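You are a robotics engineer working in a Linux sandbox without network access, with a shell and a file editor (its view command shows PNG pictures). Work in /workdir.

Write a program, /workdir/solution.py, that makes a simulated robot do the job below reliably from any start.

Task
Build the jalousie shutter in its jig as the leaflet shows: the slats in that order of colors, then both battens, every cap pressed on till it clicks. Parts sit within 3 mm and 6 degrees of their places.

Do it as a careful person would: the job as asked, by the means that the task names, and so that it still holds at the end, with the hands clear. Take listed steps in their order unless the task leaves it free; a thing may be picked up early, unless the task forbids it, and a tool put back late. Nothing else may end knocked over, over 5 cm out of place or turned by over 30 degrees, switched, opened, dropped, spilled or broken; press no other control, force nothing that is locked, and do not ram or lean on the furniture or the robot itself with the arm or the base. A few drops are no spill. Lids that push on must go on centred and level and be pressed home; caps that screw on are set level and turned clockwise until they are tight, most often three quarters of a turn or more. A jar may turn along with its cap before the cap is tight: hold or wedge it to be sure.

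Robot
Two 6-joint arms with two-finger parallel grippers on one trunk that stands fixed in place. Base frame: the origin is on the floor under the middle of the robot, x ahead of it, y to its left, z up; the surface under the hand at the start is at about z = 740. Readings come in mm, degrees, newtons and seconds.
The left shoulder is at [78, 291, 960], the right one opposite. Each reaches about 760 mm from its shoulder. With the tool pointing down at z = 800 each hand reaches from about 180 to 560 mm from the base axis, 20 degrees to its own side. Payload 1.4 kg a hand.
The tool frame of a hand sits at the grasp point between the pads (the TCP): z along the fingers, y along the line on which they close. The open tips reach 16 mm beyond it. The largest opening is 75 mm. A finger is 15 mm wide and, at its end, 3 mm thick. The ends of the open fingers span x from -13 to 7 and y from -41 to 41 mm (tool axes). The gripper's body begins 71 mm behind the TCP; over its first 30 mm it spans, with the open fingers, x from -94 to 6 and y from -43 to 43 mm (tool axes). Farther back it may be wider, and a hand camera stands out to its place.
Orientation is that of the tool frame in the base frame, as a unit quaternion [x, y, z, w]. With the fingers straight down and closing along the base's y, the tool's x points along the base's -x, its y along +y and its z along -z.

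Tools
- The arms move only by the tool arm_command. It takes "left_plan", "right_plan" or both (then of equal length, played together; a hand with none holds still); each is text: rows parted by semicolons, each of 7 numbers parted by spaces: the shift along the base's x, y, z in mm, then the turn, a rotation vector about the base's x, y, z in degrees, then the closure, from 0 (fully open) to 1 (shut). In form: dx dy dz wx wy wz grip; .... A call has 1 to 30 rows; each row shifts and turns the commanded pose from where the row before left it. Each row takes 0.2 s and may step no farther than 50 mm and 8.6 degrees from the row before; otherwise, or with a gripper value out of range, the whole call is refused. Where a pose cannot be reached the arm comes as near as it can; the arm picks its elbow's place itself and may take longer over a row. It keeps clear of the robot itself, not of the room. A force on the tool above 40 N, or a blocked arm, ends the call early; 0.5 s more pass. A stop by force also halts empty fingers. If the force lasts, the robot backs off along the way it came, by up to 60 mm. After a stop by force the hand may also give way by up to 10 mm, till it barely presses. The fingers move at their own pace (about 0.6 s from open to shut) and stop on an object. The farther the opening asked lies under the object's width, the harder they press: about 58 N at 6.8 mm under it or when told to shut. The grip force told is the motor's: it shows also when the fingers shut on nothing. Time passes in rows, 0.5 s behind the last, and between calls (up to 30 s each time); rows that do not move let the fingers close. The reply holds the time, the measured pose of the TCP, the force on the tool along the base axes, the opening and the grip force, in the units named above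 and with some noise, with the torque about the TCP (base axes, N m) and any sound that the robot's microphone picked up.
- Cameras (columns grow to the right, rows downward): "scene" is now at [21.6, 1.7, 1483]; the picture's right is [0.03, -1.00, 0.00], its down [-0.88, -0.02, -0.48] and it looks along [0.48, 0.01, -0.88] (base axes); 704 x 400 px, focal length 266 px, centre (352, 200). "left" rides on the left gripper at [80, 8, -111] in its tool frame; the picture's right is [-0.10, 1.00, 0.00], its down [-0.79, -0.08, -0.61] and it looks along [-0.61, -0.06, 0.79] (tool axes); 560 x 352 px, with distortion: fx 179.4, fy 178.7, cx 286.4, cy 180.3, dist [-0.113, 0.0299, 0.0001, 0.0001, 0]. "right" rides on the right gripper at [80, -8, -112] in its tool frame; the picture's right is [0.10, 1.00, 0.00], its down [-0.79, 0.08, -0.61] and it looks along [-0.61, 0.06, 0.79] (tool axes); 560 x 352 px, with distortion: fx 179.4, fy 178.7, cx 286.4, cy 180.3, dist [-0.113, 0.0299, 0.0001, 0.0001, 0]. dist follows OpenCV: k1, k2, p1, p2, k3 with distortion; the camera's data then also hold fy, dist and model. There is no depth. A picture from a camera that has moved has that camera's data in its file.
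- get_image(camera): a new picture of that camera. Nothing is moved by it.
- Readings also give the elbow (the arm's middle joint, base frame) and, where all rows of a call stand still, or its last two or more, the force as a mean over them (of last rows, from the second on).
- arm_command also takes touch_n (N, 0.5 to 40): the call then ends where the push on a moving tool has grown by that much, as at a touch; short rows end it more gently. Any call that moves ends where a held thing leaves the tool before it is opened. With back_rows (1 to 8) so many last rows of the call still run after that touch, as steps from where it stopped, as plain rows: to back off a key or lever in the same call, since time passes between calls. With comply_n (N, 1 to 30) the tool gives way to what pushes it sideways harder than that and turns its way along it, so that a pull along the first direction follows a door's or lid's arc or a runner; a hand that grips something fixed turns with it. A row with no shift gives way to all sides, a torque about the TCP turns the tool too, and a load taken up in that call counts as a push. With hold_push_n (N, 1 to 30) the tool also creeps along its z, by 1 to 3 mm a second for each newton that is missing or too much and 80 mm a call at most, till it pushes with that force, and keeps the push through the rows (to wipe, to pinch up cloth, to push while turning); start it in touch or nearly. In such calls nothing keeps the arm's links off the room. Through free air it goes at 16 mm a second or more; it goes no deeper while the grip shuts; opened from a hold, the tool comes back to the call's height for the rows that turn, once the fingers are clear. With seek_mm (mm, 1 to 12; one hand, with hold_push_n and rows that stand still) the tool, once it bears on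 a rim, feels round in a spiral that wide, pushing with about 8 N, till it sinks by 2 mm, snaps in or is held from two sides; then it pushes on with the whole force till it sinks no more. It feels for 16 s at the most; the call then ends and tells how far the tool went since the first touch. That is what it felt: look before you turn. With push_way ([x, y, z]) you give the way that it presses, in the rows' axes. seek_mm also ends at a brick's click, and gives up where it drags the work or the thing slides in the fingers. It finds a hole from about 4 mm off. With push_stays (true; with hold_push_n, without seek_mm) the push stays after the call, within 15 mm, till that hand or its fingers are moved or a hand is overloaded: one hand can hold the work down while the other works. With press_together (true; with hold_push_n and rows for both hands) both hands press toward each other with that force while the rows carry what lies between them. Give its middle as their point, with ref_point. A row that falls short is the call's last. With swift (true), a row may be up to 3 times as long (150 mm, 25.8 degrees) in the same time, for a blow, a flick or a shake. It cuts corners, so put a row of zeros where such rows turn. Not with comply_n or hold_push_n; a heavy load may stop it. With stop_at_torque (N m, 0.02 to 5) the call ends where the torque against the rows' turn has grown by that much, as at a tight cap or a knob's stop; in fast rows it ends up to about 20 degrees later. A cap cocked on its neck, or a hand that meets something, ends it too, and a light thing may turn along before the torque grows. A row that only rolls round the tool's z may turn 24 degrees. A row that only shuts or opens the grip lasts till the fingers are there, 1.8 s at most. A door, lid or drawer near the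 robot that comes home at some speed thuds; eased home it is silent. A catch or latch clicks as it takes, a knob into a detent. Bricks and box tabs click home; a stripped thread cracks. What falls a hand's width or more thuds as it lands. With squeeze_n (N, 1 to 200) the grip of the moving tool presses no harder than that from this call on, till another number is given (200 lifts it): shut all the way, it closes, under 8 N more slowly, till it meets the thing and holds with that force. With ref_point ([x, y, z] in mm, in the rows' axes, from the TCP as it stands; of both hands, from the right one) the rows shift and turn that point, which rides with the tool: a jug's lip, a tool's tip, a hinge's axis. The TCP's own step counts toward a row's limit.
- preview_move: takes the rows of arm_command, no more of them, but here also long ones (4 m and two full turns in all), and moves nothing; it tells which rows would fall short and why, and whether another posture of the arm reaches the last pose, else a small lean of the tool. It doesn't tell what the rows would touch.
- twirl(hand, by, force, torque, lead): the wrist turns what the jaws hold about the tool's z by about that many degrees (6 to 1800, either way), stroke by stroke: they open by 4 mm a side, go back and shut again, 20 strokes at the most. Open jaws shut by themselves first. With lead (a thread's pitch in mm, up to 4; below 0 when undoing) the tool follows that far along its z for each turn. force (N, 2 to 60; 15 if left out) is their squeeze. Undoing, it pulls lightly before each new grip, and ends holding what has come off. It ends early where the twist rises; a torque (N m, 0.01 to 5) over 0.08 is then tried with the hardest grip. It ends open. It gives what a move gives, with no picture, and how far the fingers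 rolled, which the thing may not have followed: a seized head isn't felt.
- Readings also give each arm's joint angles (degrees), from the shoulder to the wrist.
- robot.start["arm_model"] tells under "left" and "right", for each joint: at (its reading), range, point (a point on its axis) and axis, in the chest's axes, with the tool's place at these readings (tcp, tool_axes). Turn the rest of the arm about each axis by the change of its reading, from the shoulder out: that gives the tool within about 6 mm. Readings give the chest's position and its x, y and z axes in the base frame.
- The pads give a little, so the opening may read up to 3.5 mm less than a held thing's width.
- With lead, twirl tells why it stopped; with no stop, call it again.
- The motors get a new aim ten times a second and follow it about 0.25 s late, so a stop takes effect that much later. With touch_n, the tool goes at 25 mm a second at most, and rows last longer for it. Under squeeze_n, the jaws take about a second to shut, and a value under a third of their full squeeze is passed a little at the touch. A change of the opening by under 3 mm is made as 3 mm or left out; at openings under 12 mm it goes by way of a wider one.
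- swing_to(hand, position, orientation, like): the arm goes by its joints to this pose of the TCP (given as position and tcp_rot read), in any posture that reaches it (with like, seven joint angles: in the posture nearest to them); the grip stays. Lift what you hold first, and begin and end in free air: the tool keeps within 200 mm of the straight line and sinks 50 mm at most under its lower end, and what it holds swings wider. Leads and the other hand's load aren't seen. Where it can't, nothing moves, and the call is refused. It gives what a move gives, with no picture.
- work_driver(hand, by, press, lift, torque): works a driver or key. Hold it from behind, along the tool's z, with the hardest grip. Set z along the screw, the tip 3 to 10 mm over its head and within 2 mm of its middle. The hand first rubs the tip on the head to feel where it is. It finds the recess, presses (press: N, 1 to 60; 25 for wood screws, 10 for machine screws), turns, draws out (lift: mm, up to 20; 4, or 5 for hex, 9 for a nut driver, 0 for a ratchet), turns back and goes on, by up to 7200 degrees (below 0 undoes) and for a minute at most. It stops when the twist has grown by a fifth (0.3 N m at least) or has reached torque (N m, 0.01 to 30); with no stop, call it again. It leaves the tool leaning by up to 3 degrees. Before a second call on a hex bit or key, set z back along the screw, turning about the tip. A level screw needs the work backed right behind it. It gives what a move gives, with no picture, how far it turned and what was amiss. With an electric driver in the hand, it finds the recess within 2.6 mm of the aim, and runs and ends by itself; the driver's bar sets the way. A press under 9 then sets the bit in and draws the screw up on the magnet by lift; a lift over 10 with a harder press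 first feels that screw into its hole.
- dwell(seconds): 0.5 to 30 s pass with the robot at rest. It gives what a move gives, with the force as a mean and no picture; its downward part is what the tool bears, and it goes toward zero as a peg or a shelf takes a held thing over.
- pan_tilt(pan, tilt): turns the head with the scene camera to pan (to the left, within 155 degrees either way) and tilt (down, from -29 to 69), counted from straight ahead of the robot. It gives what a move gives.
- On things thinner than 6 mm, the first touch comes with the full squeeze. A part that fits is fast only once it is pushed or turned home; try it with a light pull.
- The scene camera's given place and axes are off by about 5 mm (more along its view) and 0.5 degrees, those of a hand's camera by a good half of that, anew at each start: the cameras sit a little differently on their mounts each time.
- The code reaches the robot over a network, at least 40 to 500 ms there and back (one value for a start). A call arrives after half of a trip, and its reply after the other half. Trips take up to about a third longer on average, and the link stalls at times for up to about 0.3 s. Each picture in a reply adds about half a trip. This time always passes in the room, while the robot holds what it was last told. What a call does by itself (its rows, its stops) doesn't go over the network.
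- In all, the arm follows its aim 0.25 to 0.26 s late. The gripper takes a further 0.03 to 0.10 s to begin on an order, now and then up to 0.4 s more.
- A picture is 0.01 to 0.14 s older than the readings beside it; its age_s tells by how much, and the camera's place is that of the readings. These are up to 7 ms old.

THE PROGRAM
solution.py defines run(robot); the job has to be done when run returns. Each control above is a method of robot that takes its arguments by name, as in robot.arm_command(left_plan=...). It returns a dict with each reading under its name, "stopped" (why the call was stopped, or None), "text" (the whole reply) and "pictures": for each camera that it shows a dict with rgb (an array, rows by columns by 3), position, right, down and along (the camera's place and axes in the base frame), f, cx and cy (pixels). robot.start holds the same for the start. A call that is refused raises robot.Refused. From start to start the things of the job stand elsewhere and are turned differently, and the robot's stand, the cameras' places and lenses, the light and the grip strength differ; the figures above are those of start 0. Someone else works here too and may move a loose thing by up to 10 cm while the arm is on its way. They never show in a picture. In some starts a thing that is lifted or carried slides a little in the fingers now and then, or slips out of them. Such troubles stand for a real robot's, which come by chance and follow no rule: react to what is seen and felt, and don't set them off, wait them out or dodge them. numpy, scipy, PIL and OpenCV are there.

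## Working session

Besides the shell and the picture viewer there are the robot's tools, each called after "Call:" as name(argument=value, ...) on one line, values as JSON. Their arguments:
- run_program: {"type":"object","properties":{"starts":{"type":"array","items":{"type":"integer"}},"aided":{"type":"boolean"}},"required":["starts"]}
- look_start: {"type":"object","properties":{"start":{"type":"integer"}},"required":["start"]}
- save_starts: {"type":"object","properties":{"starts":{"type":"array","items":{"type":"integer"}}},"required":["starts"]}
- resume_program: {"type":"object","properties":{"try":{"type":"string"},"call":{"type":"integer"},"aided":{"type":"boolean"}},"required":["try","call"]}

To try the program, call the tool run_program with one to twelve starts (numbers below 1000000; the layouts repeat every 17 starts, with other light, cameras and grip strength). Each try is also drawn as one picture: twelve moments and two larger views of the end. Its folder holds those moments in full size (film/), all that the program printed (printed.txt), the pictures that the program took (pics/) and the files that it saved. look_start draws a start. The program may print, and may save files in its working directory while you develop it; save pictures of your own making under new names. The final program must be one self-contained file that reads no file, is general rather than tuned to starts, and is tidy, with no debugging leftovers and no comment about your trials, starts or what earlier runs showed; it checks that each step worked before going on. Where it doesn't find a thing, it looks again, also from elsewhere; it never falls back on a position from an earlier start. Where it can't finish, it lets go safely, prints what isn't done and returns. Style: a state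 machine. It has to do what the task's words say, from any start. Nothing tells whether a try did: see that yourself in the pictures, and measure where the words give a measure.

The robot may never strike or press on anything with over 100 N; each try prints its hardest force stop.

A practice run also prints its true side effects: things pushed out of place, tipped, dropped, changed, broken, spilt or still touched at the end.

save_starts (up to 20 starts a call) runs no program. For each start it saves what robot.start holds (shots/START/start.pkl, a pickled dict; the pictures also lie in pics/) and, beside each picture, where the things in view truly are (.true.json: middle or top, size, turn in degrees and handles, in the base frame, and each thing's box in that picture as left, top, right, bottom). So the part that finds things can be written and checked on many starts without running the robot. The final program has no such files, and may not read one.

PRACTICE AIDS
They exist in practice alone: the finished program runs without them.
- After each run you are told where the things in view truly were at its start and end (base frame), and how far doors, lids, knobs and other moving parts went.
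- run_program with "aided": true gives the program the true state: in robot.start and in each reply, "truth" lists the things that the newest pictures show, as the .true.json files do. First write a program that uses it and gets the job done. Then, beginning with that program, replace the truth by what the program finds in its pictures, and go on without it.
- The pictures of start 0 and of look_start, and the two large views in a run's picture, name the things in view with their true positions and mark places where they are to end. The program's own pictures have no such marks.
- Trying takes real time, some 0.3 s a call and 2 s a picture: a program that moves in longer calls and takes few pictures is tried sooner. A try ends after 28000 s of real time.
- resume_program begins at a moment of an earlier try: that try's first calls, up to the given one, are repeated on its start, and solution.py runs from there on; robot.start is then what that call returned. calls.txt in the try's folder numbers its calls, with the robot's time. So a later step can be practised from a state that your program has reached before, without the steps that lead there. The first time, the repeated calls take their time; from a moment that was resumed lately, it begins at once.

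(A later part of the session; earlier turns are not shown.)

Call:
run_program(starts=[0], aided=true)

```text
start 0: the program ran to its end; ended at 107 s after 88 calls; force stops 3, the hardest at 45 N; side effects: none; picture: runs/006_start0/film.png
truly, at the start (base frame, mm): blue slat middle [510.0, 336.0, 771.0], turned -79.0 degrees; yellow slat middle [481.0, 493.0, 771.0], turned -79.0 degrees; red slat middle [503.0, 375.0, 771.0], turned -79.0 degrees; yellow slat middle [518.0, 297.0, 771.0], turned -79.0 degrees; blue slat middle [488.0, 454.0, 771.0], turned -79.0 degrees; red slat middle [495.0, 415.0, 771.0], turned -79.0 degrees; green batten middle [579.0, -150.0, 744.0], turned -6.0 degrees; green batten middle [600.0, -235.0, 744.0], turned 0.0 degrees; brass dome cap middle [488.0, -429.0, 747.0], turned -158.0 degrees; brass dome cap middle [440.0, -284.0, 747.0], turned 88.0 degrees; brass dome cap middle [265.0, -111.0, 747.0], turned -110.0 degrees; brass dome cap middle [533.0, -291.0, 747.0], turned -156.0 degrees; shutter frame middle [545.0, 80.0, 773.0], turned -90.0 degrees; slat holder middle [499.0, 395.0, 751.0], turned -79.0 degrees
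truly, at the end (base frame, mm): blue slat middle [510.0, 336.0, 771.0], turned -79.0 degrees; yellow slat middle [481.0, 493.0, 771.0], turned -79.0 degrees; red slat middle [503.0, 375.0, 771.0], turned -79.0 degrees; yellow slat middle [518.0, 297.0, 771.0], turned -79.0 degrees; blue slat middle [488.0, 454.0, 771.0], turned -79.0 degrees; red slat middle [495.0, 415.0, 771.0], turned -79.0 degrees; green batten middle [579.0, -150.0, 744.0], turned -6.0 degrees; green batten middle [600.0, -235.0, 744.0], turned 0.0 degrees; brass dome cap middle [265.0, -111.0, 747.0], turned -110.0 degrees; brass dome cap middle [533.0, -291.0, 747.0], turned -156.0 degrees; shutter frame middle [545.0, 80.0, 773.0], turned -90.0 degrees; slat holder middle [499.0, 395.0, 751.0], turned -79.0 degrees; leaflet middle [782.0, 135.0, 873.0], turned -85.0 degrees
0.5, 0.4]
left_ft_torque: [-0.01, 0.01, -0.02]
left_grip_width: 75.0
left_grip_force: 0.0
left_joint angles: [-28.3, 10.6, 0.0, 99.7, 69.9, 90.2, -27.8]
left_elbow: [120.1, 331.9, 1219.1]
right_
zero 74.7 p [ 560.  -350.4  806.9] e [ 0.  -0.4 71.9] [0.  0.7 0.3] qe [ -0.1 -10.7  -2.1  13.5  -0.3  -0.3] F [0.1, -0.6, -4.3] [0.01, -0.06, -0.01] None
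zero 75.6 p [ 560.1 -350.4  807. ] e [ 0.1 -0.4 72. ] [0.  0.7 0.3] qe [ -0.1 -10.7  -2.2  13.5  -0.3  -0.3] F [0.0, 0.6, -4.4] [0.02, -0.06, -0.03] None
  !! stopped in row 14 (right hand): the force on the tool passed its limit at 45 N (the readings are from after the stop); the commanded pose is now the measured one []
push 79.4 p [ 557.5 -349.3  748.4] e [-2.5  0.7 13.4] [0.7 1.5 0.4] qe [-0.2 -2.3 -0.9  4.7 -0.9 -0.2] F [-1.1, -1.5, 5.3] [0.01, -0.07, -0.02] stopped in row 14 (right hand): the force on the tool passed its limit at 45 N (the readings are from after the stop); the commanded pose is now the measured one
t: 79.4
left_position: [296.1, 451.1, 950.5]
left_tcp_rot: [-0.004, 1.0, 0.001, -0.002]
left_force: [-0.4, 0.2, -0.9]
left_mean force: [0.01, 0.06, 0.06]
left_ft_torque: [-0.02, -0.01, -0.02]
left_grip_width: 75.0
left_grip_force: 0.0
left_joint angles: [-28.3, 10.6, 0.0, 99.7, 69.8, 90.2, -27.8]
left_elbow: [120.1, 331.9, 1219.1]
right_position: [557.5, -349.3, 748.4]
right_tcp_rot: [-0.001, 0.938, 0.007, 0.346]
right_force: [-1.1, -1.5, 5.3]
right_mean force: [-2.32, 0.04, 5.34]
right_ft_torque: [0.01, -0.07, -0.02]
right_grip_width: 0.0
right_grip_force: 0.0
right_joint angles: [-7.0, 45.3, 0.0, 105.9, -11.4, 84.6, -5.2]
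right_elbow: [266.1, -325.0, 1145.7]
right joints allow a turn about the tool's z of: [120.0, -110.0]
chest position: [-0.2, 0.3, 960.1]
chest axes: [[1.0, 0.0, 0.0003], [0.0, 1.0, -0.0001], [-0.0003, 0.0001, 1.0]]
head pan, tilt: [1.5, 61.4]
stops so far: 3, the hardest at 45 N
stopped in row 14 (right hand): the force on the tool passed its limit at 45 N (the readings are from after the stop); the commanded pose is now the measured one
zero 80.3 p [ 557.8 -349.3  749.4] e [-2.2  0.7 14.4] [0.7 1.1 0.4] qe [-0.2 -2.5 -0.6  4.2 -0.9 -0.2] F [3.9, -0.7, 0.7] [0.07, 0.06, 0.02] None
up 83.2 p [ 555.7 -349.6  807.3] e [-4.3  0.4 12.3] [0.7 1.3 0.4] qe [-0.3 -2.  -1.   4.2 -0.9 -0.2] F [2.2, -2.0, -4.0] [0.0, -0.09, -0.06] None
  !! None ['right hand out of reach, approached as far as the arm can: row 8 (row 8: the arm would meet the other arm; short by 0.0 mm and 5.0 degrees)']
```

```bash
cd /workdir; ls; ls src tmp runs runs/006_start0 | head -120; cat src/base0.py; cat tmp/e3.py
```

```text
kin0.py
mont.py
pics
runs
shots
solution.py
src
start0
tmp
zoom.py
runs:
002_start1
004_start0
005_start0
006_start0

runs/006_start0:
calls.txt
film
film.png
log.pkl
pics
printed.txt
solution.py

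src:
base0.py

tmp:
D.pkl
ba0.py
cams.pkl
cams2.pkl
e2.py
e3.py
ed0.py
fit1.py
fit2.py
fit3.py
m0.png
m1.png
m2.png
reach.py
z.png
import numpy as np, pickle, time, cv2
from scipy.spatial.transform import Rotation as Rot
def rv(w): return Rot.from_rotvec(w).as_matrix()
def lg(R): return Rot.from_matrix(R).as_rotvec()
def rx(a): return rv([np.radians(a),0,0])
def ry(a): return rv([0,np.radians(a),0])
def rz(a): return rv([0,0,np.radians(a)])
DOWN=np.diag([-1.,1,-1])
RCAN=np.array([[0,0,1.],[0,1,0],[-1,0,0]])
LIM=np.array([[-148,173],[-88,118],[20,175],[-86,86],[4,176],[-116,116.]])
def fk(h,q):
    s=1 if h=='right' else -1
    th=q[1]+q[2]-90+q[3]; a2=np.radians(q[1]); a3=np.radians(q[1]+q[2]-13.76); t=np.radians(th)
    r=20+264*np.sin(a2)+252.24*np.sin(a3)+74*np.cos(t); z=960+264*np.cos(a2)+252.24*np.cos(a3)-74*np.sin(t)
    Y=rz(s*q[0]); R=Y@ry(th)@rz(-s*(q[4]-90))@rx(s*q[5])@RCAN
    return np.array([60,-300*s,0])+Y@[r,0,z]+R@[44,0,166.3],R
def ik(h,p,R):
    s=1 if h=='right' else -1
    W=np.array(p)-R@[44,0,166.3]-[60,-300*s,0]
    yaw=np.degrees(np.arctan2(W[1],W[0])); M=rz(-yaw)@R@RCAN.T
    t=np.arctan2(-M[2,0],M[0,0]); b=np.degrees(np.arcsin(np.clip(M[1,0],-1,1))); g=np.degrees(np.arctan2(-M[1,2],M[1,1]))
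    r=np.hypot(W[0],W[1])-74*np.cos(t)-20; z=W[2]+74*np.sin(t)-960; d=np.hypot(r,z)
    e=np.arccos(np.clip((d*d-264**2-252.24**2)/(2*264*252.24),-1,1))
    q2=np.degrees(np.arctan2(r,z)-np.arctan2(252.24*np.sin(e),264+252.24*np.cos(e))); q3=np.degrees(e)+13.76
    q=np.array([s*yaw,q2,q3,np.degrees(t)-q2-q3+90,90-s*b,s*g])
    return q,d
def ok(h,p,R):
    q,d=ik(h,p,R); return bool((q>=LIM[:,0]).all() and (q<=LIM[:,1]).all())
class Dev:
    def __init__(s,robot):
        s.robot=robot; s.r=robot.start; s.log=[]
        s.cmd={h:s.pose(h) for h in('left','right')}; s.g={'left':0,'right':0}
    def pose(s,h): return np.array(s.r[h+'_position']),Rot.from_quat(s.r[h+'_tcp_rot']).as_matrix()
    def q(s,h): return np.array(s.r[h+'_joint angles'])[[0,1,3,4,5,6]]
    def call(s,name,tag='',**kw):
        r=getattr(s.robot,name)(**kw)
        if 'left_position' in r: s.r=r
        s.log.append(dict(name=name,tag=tag,kw=kw,r=r,state={k:v for k,v in s.r.items() if k!='pictures'},cmd=dict(s.cmd)))
        return r
    def play(s,h,poses,g=None,tag='',**kw):
        if g is not None: s.g[h]=g
        for i in range(0,len(poses),30):
            rows=[]; p0,R0=s.cmd[h]
            for p,R in poses[i:i+30]:
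                rows.append(' '.join('%.4f'%v for v in [*(p-p0),*np.degrees(lg(R@R0.T)),s.g[h]])); p0,R0=p,R
            s.cmd[h]=(p0,R0)
            r=s.call('arm_command',tag,**{h+'_plan':';'.join(rows)},**kw)
            ex=[l for l in r['text'].split('\n') if 'reach' in l or 'sound' in l]
            if r['stopped'] or ex: print('  !!',r['stopped'],ex)
        return r
    def joint(s,h,q1,g=None,tag='',n=1):
        q0,_=ik(h,*s.cmd[h])
        while True:
            P=[fk(h,q0+(q1-q0)*i/n) for i in range(n+1)]
            if all(np.linalg.norm(a[0]-b[0])<35 and np.linalg.norm(lg(a[1]@b[1].T))<np.radians(7.5) for a,b in zip(P,P[1:])): break
            n+=1
        return s.play(h,P[1:],g,tag)
    def go(s,h,p,R,g=None,tag=''):
        if not ok(h,p,R): print('unreachable',h,p,ik(h,p,R)); return None
        return s.joint(h,ik(h,p,R)[0],g,tag)
    def line(s,h,p,R,g=None,step=30,tag='',**kw):
        p0,R0=s.cmd[h]; p=np.array(p,float); w=lg(R@R0.T)
        n=int(max(1,np.ceil(np.linalg.norm(p-p0)/step),np.ceil(np.degrees(np.linalg.norm(w))/7)))
        return s.play(h,[(p0+(p-p0)*i/n,rv(w*i/n)@R0) for i in range(1,n+1)],g,tag,**kw)
    def pic(s,c,tag=''): return s.call('get_image',tag,camera=c)['pictures'][c]
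    def save(s): pickle.dump(s.log,open('log.pkl','wb'))
def tool(yaw=0,lean=0,side=0): return rz(yaw)@rx(side)@ry(-lean)@DOWN
np.set_printoptions(suppress=True,linewidth=200,precision=1)
def run(robot):
    d=Dev(robot)
    def show(h,t=''):
        p,R=d.pose(h); pc,Rc=d.cmd[h]
        print(t,d.r['t'],'p',p,'e',p-pc,np.degrees(lg(R@Rc.T)),'qe',d.q(h)-ik(h,pc,Rc)[0],'F',d.r[h+'_force'],d.r[h+'_ft_torque'],d.r['stopped'])
    d.go('left',[300,450,950],tool())
    d.go('right',[400,-330,850],tool(0,20),1); show('right','move')
    for i in range(8): d.call('dwell',seconds=.5); show('right','dwell')
    for i in range(8): d.line('right',*d.cmd['right']); show('right','zero')
    for lean,x in [(0,360),(42,560)]:
        R=tool(0,lean); y=-350 if lean else -330
        d.go('right',[x,y,800],R); d.line('right',[x,y,770],R,step=5); show('right','hover')
        for i in range(14):
            d.line('right',d.cmd['right'][0]+[0,0,-3],R); show('right','down')
            if d.r['stopped']: break
        d.line('right',[x,y,800],R,step=10); d.line('right',*d.cmd['right']); show('right','up')
        d.line('right',[x,y,735],R,step=5,touch_n=4); show('right','touch'); print(d.r['text'][:300])
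        d.line('right',*d.cmd['right']); show('right','zero')
        d.line('right',*d.cmd['right']); show('right','zero')
        d.play('right',[d.cmd['right']]*15,hold_push_n=20,push_way=[0,0,-1]); show('right','push'); print(d.r['text'])
        d.line('right',*d.cmd['right']); show('right','zero')
        d.line('right',d.cmd['right'][0]+[0,0,60],R,step=10); d.line('right',*d.cmd['right']); show('right','up')
        d.cmd['right']=d.pose('right')
    # side views of the right gripper
    P=np.array([400,-40,900.])
    for yaw,g in [(0,0),(0,1),(90,0),(90,1)]:
        d.go('right',P,tool(yaw,0),g)
        for lp,ly,ll in [([380,110,960],-70,15),([400,110,1000],-70,15)]:
            if d.go('left',lp,tool(ly,ll),1): d.pic('left','side')
        d.pic('scene','side')
    d.save()
```

```bash
cd /workdir; cat runs/006_start0/printed.txt | head -200; cat tmp/ed0.py
```

```text
move 4.8 p [ 393.1 -332.   851.3] e [-6.9 -2.   1.3] [-0.6  1.7  0.9] qe [-0.1 -0.2 -0.3  2.2  0.5 -1.2] F [-1.0, -0.3, 2.2] [-0.09, 0.12, 0.05] None
dwell 6.0 p [ 399.  -331.1  851.5] e [-1.  -1.1  1.5] [-0.5  0.3  0.4] qe [ 0.1 -0.2 -0.3  0.7  0.4 -0.5] F [-1.2, -0.6, 2.6] [-0.06, 0.11, 0.04] None
dwell 7.3 p [ 399.  -331.1  851.5] e [-1.  -1.1  1.5] [-0.5  0.3  0.4] qe [ 0.1 -0.2 -0.3  0.7  0.4 -0.5] F [-1.8, -1.0, 2.0] [-0.06, 0.1, 0.02] None
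dwell 8.5 p [ 398.9 -331.1  851.4] e [-1.1 -1.1  1.4] [-0.5  0.3  0.4] qe [ 0.1 -0.2 -0.3  0.7  0.4 -0.5] F [-1.8, -0.3, 2.3] [-0.1, 0.12, 0.06] None
dwell 9.8 p [ 398.9 -331.1  851.3] e [-1.1 -1.1  1.3] [-0.5  0.3  0.4] qe [ 0.1 -0.2 -0.3  0.7  0.4 -0.5] F [-1.2, 0.1, 1.6] [-0.1, 0.1, 0.03] None
dwell 11.0 p [ 398.9 -331.1  851.3] e [-1.1 -1.1  1.3] [-0.5  0.3  0.4] qe [ 0.1 -0.2 -0.2  0.7  0.4 -0.5] F [-1.1, 0.0, 1.9] [-0.03, 0.07, 0.05] None
dwell 12.2 p [ 398.9 -331.1  851.2] e [-1.1 -1.1  1.2] [-0.5  0.3  0.4] qe [ 0.1 -0.1 -0.2  0.7  0.4 -0.5] F [-2.2, 0.1, 1.3] [-0.05, 0.12, 0.01] None
dwell 13.5 p [ 398.8 -331.   851.2] e [-1.2 -1.   1.2] [-0.5  0.4  0.4] qe [ 0.1 -0.1 -0.2  0.7  0.4 -0.5] F [-1.8, 1.0, 1.4] [-0.01, 0.13, 0.05] None
dwell 14.8 p [ 398.8 -331.   851.1] e [-1.2 -1.   1.1] [-0.5  0.4  0.4] qe [ 0.1 -0.1 -0.2  0.7  0.4 -0.5] F [-1.3, -0.2, 1.4] [-0.1, 0.06, 0.06] None
zero 15.7 p [ 398.8 -331.   851.1] e [-1.2 -1.   1.1] [-0.5  0.4  0.4] qe [ 0.1 -0.1 -0.2  0.7  0.4 -0.5] F [-1.8, -0.6, 1.7] [-0.08, 0.05, 0.05] None
zero 16.6 p [ 398.8 -331.   851.1] e [-1.2 -1.   1.1] [-0.5  0.4  0.4] qe [ 0.1 -0.1 -0.2  0.7  0.4 -0.5] F [-0.7, 0.0, 1.1] [-0.06, 0.1, 0.02] None
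zero 17.6 p [ 398.8 -331.   851.1] e [-1.2 -1.   1.1] [-0.5  0.4  0.4] qe [ 0.1 -0.1 -0.2  0.7  0.4 -0.5] F [-1.5, -1.2, 1.2] [-0.06, 0.07, 0.06] None
zero 18.6 p [ 398.8 -331.   851. ] e [-1.2 -1.   1. ] [-0.5  0.4  0.4] qe [ 0.1 -0.1 -0.2  0.7  0.4 -0.5] F [-2.5, -1.3, 1.3] [-0.06, 0.11, 0.02] None
zero 19.5 p [ 398.8 -331.   851. ] e [-1.2 -1.   1. ] [-0.5  0.4  0.4] qe [ 0.1 -0.1 -0.2  0.6  0.4 -0.5] F [-2.1, -0.5, 1.7] [-0.07, 0.09, 0.02] None
zero 20.4 p [ 398.8 -331.   851. ] e [-1.2 -1.   1. ] [-0.5  0.4  0.4] qe [ 0.1 -0.1 -0.2  0.6  0.4 -0.5] F [-1.7, -0.3, 1.6] [-0.07, 0.11, 0.03] None
zero 21.4 p [ 398.8 -331.   851. ] e [-1.2 -1.   1. ] [-0.5  0.4  0.4] qe [ 0.1 -0.1 -0.2  0.6  0.4 -0.5] F [-1.1, -0.4, 1.3] [-0.03, 0.08, 0.05] None
zero 22.3 p [ 398.8 -331.1  850.8] e [-1.2 -1.1  0.8] [-0.5  0.4  0.4] qe [ 0.1 -0.1 -0.2  0.6  0.4 -0.5] F [-1.7, 0.5, 1.5] [-0.06, 0.09, 0.03] None
hover 25.7 p [ 358.7 -328.4  772.5] e [-1.3  1.6  2.5] [0.6 0.3 0.3] qe [-0.  -0.3 -0.3  1.  -0.6 -0.3] F [-1.2, -1.7, 4.3] [0.09, 0.07, 0.08] None
down 26.6 p [ 359.3 -328.7  769.1] e [-0.7  1.3  2.1] [0.6 0.3 0.3] qe [-0.  -0.1 -0.3  0.8 -0.6 -0.3] F [-2.8, -0.9, 2.9] [0.05, 0.07, 0.06] None
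down 27.6 p [ 359.9 -329.   766.2] e [-0.1  1.   2.2] [0.6 0.3 0.3] qe [-0.  -0.1 -0.4  0.9 -0.6 -0.3] F [0.6, -0.5, 2.4] [0.09, 0.06, 0.07] None
down 28.5 p [ 359.7 -328.7  762.7] e [-0.3  1.3  1.7] [0.6 0.3 0.3] qe [-0.  -0.1 -0.3  0.7 -0.6 -0.3] F [-0.3, -0.2, 2.5] [0.09, 0.08, 0.07] None
down 29.5 p [ 359.5 -328.8  759.8] e [-0.5  1.2  1.8] [0.6 0.3 0.3] qe [-0.  -0.1 -0.3  0.8 -0.6 -0.3] F [0.3, -0.1, 3.8] [0.08, 0.07, 0.05] None
down 30.4 p [ 359.3 -328.8  757.3] e [-0.7  1.2  2.3] [0.6 0.3 0.3] qe [-0.  -0.2 -0.2  0.8 -0.6 -0.3] F [-0.2, -1.2, 3.4] [0.1, 0.06, 0.07] None
down 31.4 p [ 359.3 -328.8  755.5] e [-0.7  1.2  3.5] [0.6 0.3 0.3] qe [-0.  -0.5 -0.2  1.  -0.5 -0.3] F [-0.8, 0.0, 6.1] [0.11, 0.04, 0.06] None
down 32.3 p [ 358.7 -329.6  754.8] e [-1.3  0.4  5.8] [0.6 0.5 0.1] qe [-0.2 -0.7 -0.5  1.8 -0.5 -0.3] F [-2.9, 1.2, 16.2] [0.11, -0.15, 0.04] None
down 33.2 p [ 358.6 -329.4  754.4] e [-1.4  0.6  8.4] [0.6 0.8 0.2] qe [-0.1 -1.  -0.8  2.6 -0.5 -0.3] F [-0.5, -0.1, 21.4] [0.19, -0.13, 0.04] None
down 34.1 p [ 356.4 -328.9  753.5] e [-3.6  1.1 10.5] [0.6 1.3 0.1] qe [-0.1 -1.2 -0.9  3.5 -0.5 -0.3] F [-0.3, -0.4, 27.6] [0.13, -0.22, 0.04] None
down 35.1 p [ 354.5 -329.   751.4] e [-5.5  1.  11.4] [0.7 1.9 0.2] qe [-0.2 -1.3 -0.9  4.1 -0.5 -0.3] F [1.6, -1.0, 29.3] [0.14, -0.17, 0.01] None
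down 36.1 p [ 353.6 -329.3  750.1] e [-6.4  0.7 13.1] [0.7 2.1 0.1] qe [-0.2 -1.5 -0.9  4.6 -0.5 -0.3] F [0.6, -0.6, 33.8] [0.23, -0.24, 0.0] None
  !! stopped in row 1 (right hand): the force on the tool passed its limit at 43 N (the readings are from after the stop); the commanded pose is now the measured one []
down 37.2 p [ 358.4 -328.2  754.9] e [-1.6  1.8 20.9] [0.9 1.1 0.1] qe [-0.1 -2.7 -1.5  5.5 -0.7 -0.2] F [0.9, -0.7, 15.8] [0.07, -0.07, -0.03] stopped in row 1 (right hand): the force on the tool passed its limit at 43 N (the readings are from after the stop); the commanded pose is now the measured one
up 40.4 p [ 353.6 -327.6  813.9] e [-6.4  2.4 13.9] [1.  2.3 0.1] qe [-0.  -1.  -1.8  5.1 -0.8 -0.2] F [0.4, 0.0, -3.8] [0.04, -0.06, 0.0] None
  !! stopped in row 13 (right hand): the force on the tool changed by as much as was asked; the commanded pose now lies on the row's line, as far along as the tool got []
touch 44.1 p [ 352.2 -328.4  756.4] e [-7.8  1.6 21.4] [1.  2.6 0. ] qe [-0.2 -2.6 -1.5  6.8 -0.8 -0.2] F [-5.1, 0.6, 2.6] [0.0, 0.01, -0.02] stopped in row 13 (right hand): the force on the tool changed by as much as was asked; the commanded pose now lies on the row's line, as far along as the tool got
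t: 44.1
left_position: [296.1, 451.1, 950.5]
left_tcp_rot: [-0.004, 1.0, 0.001, -0.002]
left_force: [0.5, -0.2, 0.8]
left_ft_torque: [0.01, 0.02, 0.01]
left_grip_width: 75.0
left_grip_force: 0.0
left_joint angles: [-28.3, 10.6, 0.0, 99.7, 69.9, 90.2, -27.8]
left_elbow: [119.9, 333.1, 1219.0]
right_p
zero 45.0 p [ 352.1 -327.9  756.3] e [-7.9  2.1 21.3] [0.9 2.5 0.1] qe [-0.1 -2.7 -1.2  6.6 -0.7 -0.2] F [6.6, -0.4, -1.8] [0.08, 0.06, -0.05] None
zero 46.0 p [ 352.1 -327.9  756.3] e [-7.9  2.1 21.3] [0.9 2.5 0.1] qe [-0.1 -2.7 -1.2  6.5 -0.7 -0.2] F [5.3, -0.1, -0.9] [0.07, 0.05, -0.05] None
push 49.7 p [ 350.  -327.9  754.3] e [-10.    2.1  19.3] [1.  3.3 0.1] qe [-0.1 -2.2 -1.4  6.9 -0.7 -0.2] F [4.3, 0.0, 22.1] [0.06, -0.2, -0.02] None
t: 49.7
left_position: [296.1, 451.1, 950.5]
left_tcp_rot: [-0.004, 1.0, 0.001, -0.002]
left_force: [0.5, 1.2, 0.1]
left_mean force: [0.36, 0.27, 0.19]
left_ft_torque: [-0.06, 0.02, 0.03]
left_grip_width: 75.0
left_grip_force: 0.2
left_joint angles: [-28.3, 10.6, 0.0, 99.7, 69.9, 90.2, -27.8]
left_elbow: [119.9, 333.1, 1219.0]
right_position: [350.0, -327.9, 754.3]
right_tcp_rot: [-0.001, 1.0, 0.009, -0.029]
right_force: [4.3, 0.0, 22.1]
right_mean force: [3.2, -0.16, 20.83]
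right_ft_torque: [0.06, -0.2, -0.02]
right_grip_width: 0.0
right_grip_force: 0.1
right_joint angles: [-5.1, 35.8, 0.0, 114.2, 33.3, 89.3, -5.2]
right_elbow: [233.9, -315.0, 1174.0]
right joints allow a turn about the tool's z of: [130.0, -110.0]
chest position: [-0.2, 0.3, 960.1]
chest axes: [[1.0, 0.0, 0.0002], [0.0, 1.0, -0.0003], [-0.0002, 0.0003, 1.0]]
head pan, tilt: [1.5, 61.4]
stops so far: 1, the hardest at 43 N
zero 50.7 p [ 350.1 -327.9  754.4] e [-9.9  2.1 19.4] [1.  3.2 0.1] qe [-0.1 -2.2 -1.4  6.9 -0.7 -0.2] F [2.6, 0.1, 22.1] [0.05, -0.2, -0.03] None
up 53.6 p [ 352.9 -329.2  804.2] e [-7.1  0.8  9.2] [ 0.9  2.3 -0.2] qe [-0.4 -0.5 -1.3  4.1 -0.7 -0.2] F [2.0, -0.3, -3.7] [0.01, -0.04, -0.04] None
hover 57.7 p [ 558.3 -351.   772. ] e [-1.7 -1.   2. ] [-0.9  0.9 -0.2] qe [ 0.2 -0.4 -0.4  1.7  0.9 -0.4] F [-0.3, 0.6, 3.2] [-0.04, 0.1, -0.1] None
down 58.6 p [ 558.9 -351.2  769.6] e [-1.1 -1.2  2.6] [-0.9  0.8 -0.2] qe [ 0.2 -0.4 -0.5  1.6  0.9 -0.4] F [-2.9, 1.1, 4.1] [-0.03, 0.13, -0.01] None
down 59.6 p [ 559.1 -351.4  766.8] e [-0.9 -1.4  2.8] [-0.9  0.8 -0.2] qe [ 0.2 -0.5 -0.5  1.7  0.9 -0.4] F [-2.7, 0.4, 2.9] [-0.04, 0.09, -0.05] None
down 60.5 p [ 558.6 -351.6  763.7] e [-1.4 -1.6  2.7] [-0.8  0.8 -0.2] qe [ 0.2 -0.5 -0.4  1.6  0.9 -0.4] F [0.2, 0.0, 4.0] [-0.09, 0.09, -0.07] None
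down 61.4 p [ 558.4 -351.7  759.8] e [-1.6 -1.7  1.8] [-0.8  0.8 -0.2] qe [ 0.2 -0.3 -0.5  1.6  0.9 -0.4] F [-2.3, 1.1, 3.6] [0.01, 0.11, -0.06] None
down 62.4 p [ 558.8 -351.5  757.5] e [-1.2 -1.5  2.5] [-0.9  0.8 -0.2] qe [ 0.2 -0.4 -0.5  1.6  0.9 -0.4] F [-4.1, 0.8, 3.6] [-0.02, 0.09, -0.06] None
down 63.3 p [ 559.1 -351.1  755.1] e [-0.9 -1.1  3.1] [-0.8  0.7 -0.2] qe [ 0.2 -0.5 -0.5  1.7  0.9 -0.4] F [-2.7, 0.8, 4.1] [-0.06, 0.11, -0.07] None
down 64.3 p [ 558.4 -351.3  750.4] e [-1.6 -1.3  1.4] [-0.8  0.9 -0.1] qe [ 0.2 -0.4 -0.5  1.7  0.9 -0.4] F [-5.0, 2.0, 3.4] [-0.05, 0.1, -0.05] None
down 65.2 p [ 559.2 -351.1  749. ] e [-0.8 -1.1  3. ] [-0.8  0.7 -0.2] qe [ 0.2 -0.5 -0.5  1.5  0.9 -0.4] F [-1.0, -0.2, 2.5] [-0.03, 0.13, -0.07] None
down 66.1 p [ 559.1 -351.2  747.8] e [-0.9 -1.2  4.8] [-0.8  0.7 -0.1] qe [ 0.2 -0.8 -0.5  1.8  0.8 -0.4] F [-10.5, 1.4, 12.1] [0.0, 0.1, -0.05] None
down 67.1 p [ 559.3 -350.9  747. ] e [-0.7 -0.9  7. ] [-0.4  0.7  0.1] qe [ 0.1 -1.1 -0.4  2.3  0.3 -0.4] F [-14.6, 1.5, 16.6] [0.01, 0.06, 0.0] None
down 68.0 p [ 559.4 -350.   746.2] e [-0.6  0.   9.2] [-0.3  0.7  0.2] qe [ 0.1 -1.5 -0.4  2.6  0.1 -0.4] F [-19.2, 1.6, 24.4] [-0.03, 0.0, 0.02] None
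  !! stopped in row 1 (right hand): the force on the tool passed its limit at 40 N (the readings are from after the stop); the commanded pose is now the measured one []
down 69.3 p [ 559.6 -349.8  747.8] e [-0.4  0.2 13.8] [0.1 0.6 0.4] qe [-0.  -2.3 -0.4  3.4 -0.3 -0.3] F [-5.0, -0.6, 8.6] [-0.06, -0.08, -0.04] stopped in row 1 (right hand): the force on the tool passed its limit at 40 N (the readings are from after the stop); the commanded pose is now the measured one
up 72.4 p [ 559.4 -350.1  809.3] e [-0.6 -0.1  9.3] [0.  0.5 0.3] qe [-0.1 -1.2 -1.   2.6 -0.3 -0.3] F [1.4, -0.3, -3.8] [-0.01, -0.1, -0.01] None
  !! stopped in row 3 (right hand): the force on the tool changed by as much as was asked; the commanded pose now lies on the row's line, as far along as the tool got []
touch 73.7 p [ 559.9 -350.4  806.7] e [-0.1 -0.4 71.7] [0.  0.8 0.3] qe [ -0.1 -10.7  -2.1  13.5  -0.3  -0.3] F [0.0, 0.4, -3.5] [0.03, -0.09, -0.04] stopped in row 3 (right hand): the force on the tool changed by as much as was asked; the commanded pose now lies on the row's line, as far along as the tool got
t: 73.7
left_position: [296.1, 451.1, 950.5]
left_tcp_rot: [-0.004, 1.0, 0.001, -0.002]
left_force: [0.3, 0.5, 0.4]
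left_ft_torque: [-0.01, 0.01, -0.02]
left_grip_width: 75.0
left_grip_force: 0.0
left_joint angles: [-28.3, 10.6, 0.0, 99.7, 69.9, 90.2, -27.8]
left_elbow: [120.1, 331.9, 1219.1]
right_
zero 74.7 p [ 560.  -350.4  806.9] e [ 0.  -0.4 71.9] [0.  0.7 0.3] qe [ -0.1 -10.7  -2.1  13.5  -0.3  -0.3] F [0.1, -0.6, -4.3] [0.01, -0.06, -0.01] None
zero 75.6 p [ 560.1 -350.4  807. ] e [ 0.1 -0.4 72. ] [0.  0.7 0.3] qe [ -0.1 -10.7  -2.2  13.5  -0.3  -0.3] F [0.0, 0.6, -4.4] [0.02, -0.06, -0.03] None
  !! stopped in row 14 (right hand): the force on the tool passed its limit at 45 N (the readings are from after the stop); the commanded pose is now the measured one []
push 79.4 p [ 557.5 -349.3  748.4] e [-2.5  0.7 13.4] [0.7 1.5 0.4] qe [-0.2 -2.3 -0.9  4.7 -0.9 -0.2] F [-1.1, -1.5, 5.3] [0.01, -0.07, -0.02] stopped in row 14 (right hand): the force on the tool passed its limit at 45 N (the readings are from after the stop); the commanded pose is now the measured one
t: 79.4
left_position: [296.1, 451.1, 950.5]
left_tcp_rot: [-0.004, 1.0, 0.001, -0.002]
left_force: [-0.4, 0.2, -0.9]
left_mean force: [0.01, 0.06, 0.06]
left_ft_torque: [-0.02, -0.01, -0.02]
left_grip_width: 75.0
left_grip_force: 0.0
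left_joint angles: [-28.3, 10.6, 0.0, 99.7, 69.8, 90.2, -27.8]
left_elbow: [120.1, 331.9, 1219.1]
right_position: [557.5, -349.3, 748.4]
right_tcp_rot: [-0.001, 0.938, 0.007, 0.346]
right_force: [-1.1, -1.5, 5.3]
right_mean force: [-2.32, 0.04, 5.34]
right_ft_torque: [0.01, -0.07, -0.02]
right_grip_width: 0.0
right_grip_force: 0.0
right_joint angles: [-7.0, 45.3, 0.0, 105.9, -11.4, 84.6, -5.2]
right_elbow: [266.1, -325.0, 1145.7]
right joints allow a turn about the tool's z of: [120.0, -110.0]
chest position: [-0.2, 0.3, 960.1]
chest axes: [[1.0, 0.0, 0.0003], [0.0, 1.0, -0.0001], [-0.0003, 0.0001, 1.0]]
head pan, tilt: [1.5, 61.4]
stops so far: 3, the hardest at 45 N
stopped in row 14 (right hand): the force on the tool passed its limit at 45 N (the readings are from after the stop); the commanded pose is now the measured one
zero 80.3 p [ 557.8 -349.3  749.4] e [-2.2  0.7 14.4] [0.7 1.1 0.4] qe [-0.2 -2.5 -0.6  4.2 -0.9 -0.2] F [3.9, -0.7, 0.7] [0.07, 0.06, 0.02] None
up 83.2 p [ 555.7 -349.6  807.3] e [-4.3  0.4 12.3] [0.7 1.3 0.4] qe [-0.3 -2.  -1.   4.2 -0.9 -0.2] F [2.2, -2.0, -4.0] [0.0, -0.09, -0.06] None
  !! None ['right hand out of reach, approached as far as the arm can: row 8 (row 8: the arm would meet the other arm; short by 0.0 mm and 5.0 degrees)']
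import sys,json; sys.path.insert(0,'src')
from base0 import *
np.set_printoptions(suppress=True,linewidth=200,precision=2)
class Cam:
    def __init__(s,j):
        R=np.array([j['right'],j['down'],j['along']]).T; u,_,v=np.linalg.svd(R); s.R=u@v; s.p=np.array(j['position'],float)
        s.f=np.array([j['f'],j.get('fy',j['f'])]); s.c=np.array([j['cx'],j['cy']]); s.k=np.array(j.get('dist',[0]*5),float)
        s.rgb=j['rgb']; s.img=s.rgb.astype(np.float32); s.lum=s.img.mean(2); s.p0=s.p.copy(); s.R0=s.R.copy()
        s.mask=np.zeros(s.lum.shape,bool)
    def proj(s,X):
        c=(X-s.p)@s.R; x=c[:,:2]/np.maximum(c[:,2:],1); r2=np.minimum((x**2).sum(1,keepdims=True),25); k=s.k
        xy=x[:,:1]*x[:,1:]
        x=x*(1+k[0]*r2+k[1]*r2**2)+np.c_[2*k[2]*xy+k[3]*(r2+2*x[:,:1]**2),k[2]*(r2+2*x[:,1:]**2)+2*k[3]*xy]
        return x*s.f+s.c
    def jac(s,X):
        u=s.proj(X); return u,np.stack([(s.proj(X+e*.01)-u)/.01 for e in np.eye(3)],2)
def samp(img,uv): 
    sh=uv.shape[:-1]; m=uv.reshape(sh[0],-1,2).astype(np.float32)
    return cv2.remap(img,m[...,0],m[...,1],cv2.INTER_LINEAR,borderMode=cv2.BORDER_REPLICATE).reshape(sh+img.shape[2:])
G=dict(H=44,Xi=67,Yi=122,Xo=98,Yo=152,y0=-104.5,pitch=35.5,sl=35,gw=4.2,Xp=83,Yp=110,Yp2=110,rp=3,Xg=76.5)
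def frame_edges(g):
    # a, b, vector into the bright side, face that must be seen, kind
    H,Xi,Yi,Xo,Yo=g['H'],g['Xi'],g['Yi'],g['Xo'],g['Yo']; E=[]; t=np.tan(np.radians(g['sl'])); hw=g['gw']/np.cos(np.radians(g['sl']))
    def add(a,b,br,face,n,kind=0):
        a=np.array(a,float);b=np.array(b,float)
        for f in (np.arange(n)+.5)/n: E.append([*(a+(b-a)*f),*((b-a)/np.linalg.norm(b-a)),*br,*face,kind])
    up=(0,0,1)
    add((-Xo,-148,H),(-Xo,148,H),(1,0,0),up,40)
    for s in(1,-1):
        add((-94,s*Yo,H),(94,s*Yo,H),(0,-s,0),up,26)
        add((-63,s*Yi,H),(63,s*Yi,H),(0,s,0),up,22)
        add((-60,s*Yi,0),(60,s*Yi,0),up,(0,-s,0),14,1)
        add((s*Xi,-115,0),(s*Xi,115,0),up,(-s,0,0),26,1)
        add((s*Xi,90,H),(s*Xi,118,H),(s,0,0),up,5)
        for k in range(6):
            y=g['y0']+k*g['pitch']
            if k<5: add((s*Xi,y+11,H),(s*Xi,y+24,H),(s,0,0),up,4)
            for w in(1,-1): add((s*Xi,y+w*hw+t*(H-8),8),(s*Xi,y+w*hw+t*10,H-10),(0,w,0),(-s,0,0),6,2)
        for w in(1,-1):
            yp=g['Yp'] if w>0 else -g['Yp2']
            for side in(1,-1): add((s*g['Xp'],yp,H+3),(s*g['Xp'],yp,H+12),(side,0,0),(0,0,0),4,3)
    add((-Xo,-115,0),(-Xo,115,0),up,(-1,0,0),20,1)
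    return np.array(E)
def boxes(g):
    H,Xi,Yi,Xo,Yo=g['H'],g['Xi'],g['Yi'],g['Xo'],g['Yo']
    return np.array([[[Xi,-Yo,0],[Xo,Yo,H]],[[-Xo,-Yo,0],[-Xi,Yo,H]],[[-Xo,Yi,0],[Xo,Yo,H]],[[-Xo,-Yo,0],[Xo,-Yi,H]],[[-12,125,H],[12,149,65]]],float)
def hidden(X,c,B):
    d=c-X; d=np.where(np.abs(d)<1e-6,1e-6,d); o=X+d/np.linalg.norm(d,axis=1)[:,None]*1.0
    t0=(B[None,:,0]+.01-o[:,None])/d[:,None]; t1=(B[None,:,1]-.01-o[:,None])/d[:,None]
    a=np.minimum(t0,t1).max(2); b=np.maximum(t0,t1).min(2)
    return ((a<b)&(b>0)&(a<1)).any(1)
def points(cam,g,C):
    E=frame_edges(g); X=E[:,:3].copy(); T=E[:,3:6]; Br=E[:,6:9].copy(); c=cam.p-C
    pin=E[:,12]==3; v=np.cross(c-X[pin],[0,0,1]); v/=np.linalg.norm(v,axis=1)[:,None]; v*=E[pin,6:7]
    X[pin]+=v*g['rp']; Br[pin]=v
    return E,X,T,Br
def visible(cam,g,C):
    E,X,T,Br=points(cam,g,C); c=cam.p-C; d=c-X; d/=np.linalg.norm(d,axis=1)[:,None]
    vis=(((d*E[:,9:12]).sum(1)>.12)|(E[:,12]==3))&~hidden(X,c,boxes(g))&(((X+C-cam.p)@cam.R)[:,2]>30)
    u,J=cam.jac(X+C); h,w=cam.lum.shape
    vis&=(u[:,0]>4)&(u[:,1]>4)&(u[:,0]<w-5)&(u[:,1]<h-5)
    ui=np.clip(u,0,[w-1,h-1]).astype(int); vis&=~cam.mask[ui[:,1],ui[:,0]]
    t=np.einsum('nij,nj->ni',J,T); t/=np.linalg.norm(t,axis=1)[:,None]+1e-9; n=np.c_[-t[:,1],t[:,0]]
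    n*=np.sign((n*np.einsum('nij,nj->ni',J,Br)).sum(1))[:,None]
    return vis,E,X+C,u,J,t,n
def measure(cam,u,t,n,kind,rad,sig):
    s=np.arange(-rad-1,rad+1.01,.5)
    uv=u[:,None,None]+n[:,None,None]*s[None,:,None,None]+t[:,None,None]*np.array([-1,0,1.])[None,None,:,None]
    P=samp(cam.img,uv).mean(2); f=np.where(kind[:,None]==3,P[...,2],P.mean(2))
    d=(f[:,2:]-f[:,:-2]); d=(d[:,:-2]+2*d[:,1:-1]+d[:,2:])/4; s=s[2:-2]
    sc=np.where((d[:,1:-1]>=d[:,:-2])&(d[:,1:-1]>d[:,2:]),np.sqrt(np.maximum(d[:,1:-1],0))*np.exp(-.5*(s[1:-1]/sig)**2),0)
    i=sc.argmax(1)+1; a=np.arange(len(u)); l,m,r=d[a,i-1],d[a,i],d[a,i+1]
    off=s[i]+.25*(l-r)/np.minimum(l-2*m+r,-1e-6)
    return off,np.where(sc.max(1)>0,m,0)
def gripmask(cam,h):
    dark=(cv2.GaussianBlur(cam.lum,(0,0),1)<75).astype(np.uint8); dark[:140]=0
    dark=cv2.morphologyEx(dark,cv2.MORPH_OPEN,np.ones((2,2),np.uint8))
    n,lab=cv2.connectedComponents(dark); l=np.bincount(lab[270:290,240:330].ravel()); l[0]=0
    cam.mask=cv2.dilate((lab==l.argmax()).astype(np.uint8),np.ones((9,9),np.uint8))>0
def coarse(cam,g,C):
    L=cv2.GaussianBlur(cam.lum,(0,0),1.5); gx=cv2.Sobel(L,cv2.CV_32F,1,0)/8; gy=cv2.Sobel(L,cv2.CV_32F,0,1)/8; Gr=np.dstack([gx,gy]); Gr[cam.mask]=0
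    m=cam.mask; cam.mask=m&False; vis,E,X,u,J,t,n=visible(cam,g,C); cam.mask=m; X=X[vis];n=n[vis];t=t[vis];R0=cam.R.copy(); best=[]
    A=np.stack([np.einsum('nij,nj->ni',J[vis],np.cross(X-cam.p,R0[:,k])) for k in range(3)],2)*np.pi/180
    W=np.array([[a,b,c] for a in np.arange(-6,6.1,.6) for b in np.arange(-6,6.1,.6) for c in np.arange(-5,5.1,1.25)])
    uv=u[vis][None]+np.einsum('nik,wk->wni',A,W); gr=samp(Gr,uv)
    sc=np.tanh(((gr*n).sum(2)-np.abs((gr*t).sum(2)))/4).sum(1)
    cam.R=R0@rv(np.radians(W[sc.argmax()]))
def fit(cam,g,C,sched=(6,5,4,3,2,2,1.5,1.5),prior=(10,3)):
    for rad in sched:
        vis,E,X,u,J,t,n=visible(cam,g,C); i=np.flatnonzero(vis)
        off,st=measure(cam,u[i],t[i],n[i],E[i,12],np.ceil(rad+1),rad)
        gx=np.einsum('ni,nij->nj',n[i],J[i]); A=-np.c_[gx,np.cross(X[i]-cam.p,gx)]
        w0=np.clip((st-2)/8,0,1)*np.where(E[i,12]==1,.3,1); dx=np.zeros(6)
        P=np.diag([1/prior[0]**2]*3+[1/np.radians(prior[1])**2]*3); x0=np.r_[cam.p-cam.p0,lg(cam.R@cam.R0.T)]
        for k in range(4):
            w=w0/(1+((off-A@dx)/(rad/3))**2)**2/.5**2
            Hs=A.T@(A*w[:,None])+P; dx=np.linalg.solve(Hs,A.T@(w*off)-P@x0)
        cam.p=cam.p+dx[:3]; cam.R=rv(dx[3:])@cam.R
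    return dict(i=i,off=off-A@dx,w=w,n=n[i],uv=u[i]+n[i]*off[:,None],H=Hs,A=A,kind=E[i,12],st=st)
def draw(cam,r,s=3):
    im=cv2.resize(cam.rgb,None,fx=s,fy=s,interpolation=cv2.INTER_CUBIC)
    for u,o,w,n in zip(r['uv'],r['off'],r['w'],r['n']):
        p=((u-n*o+.5)*s-.5).round().astype(int); cv2.circle(im,tuple(map(int,p)),1,(0,255,0) if w>1 else (255,0,0),-1)
    return im[::-1,::-1]
```

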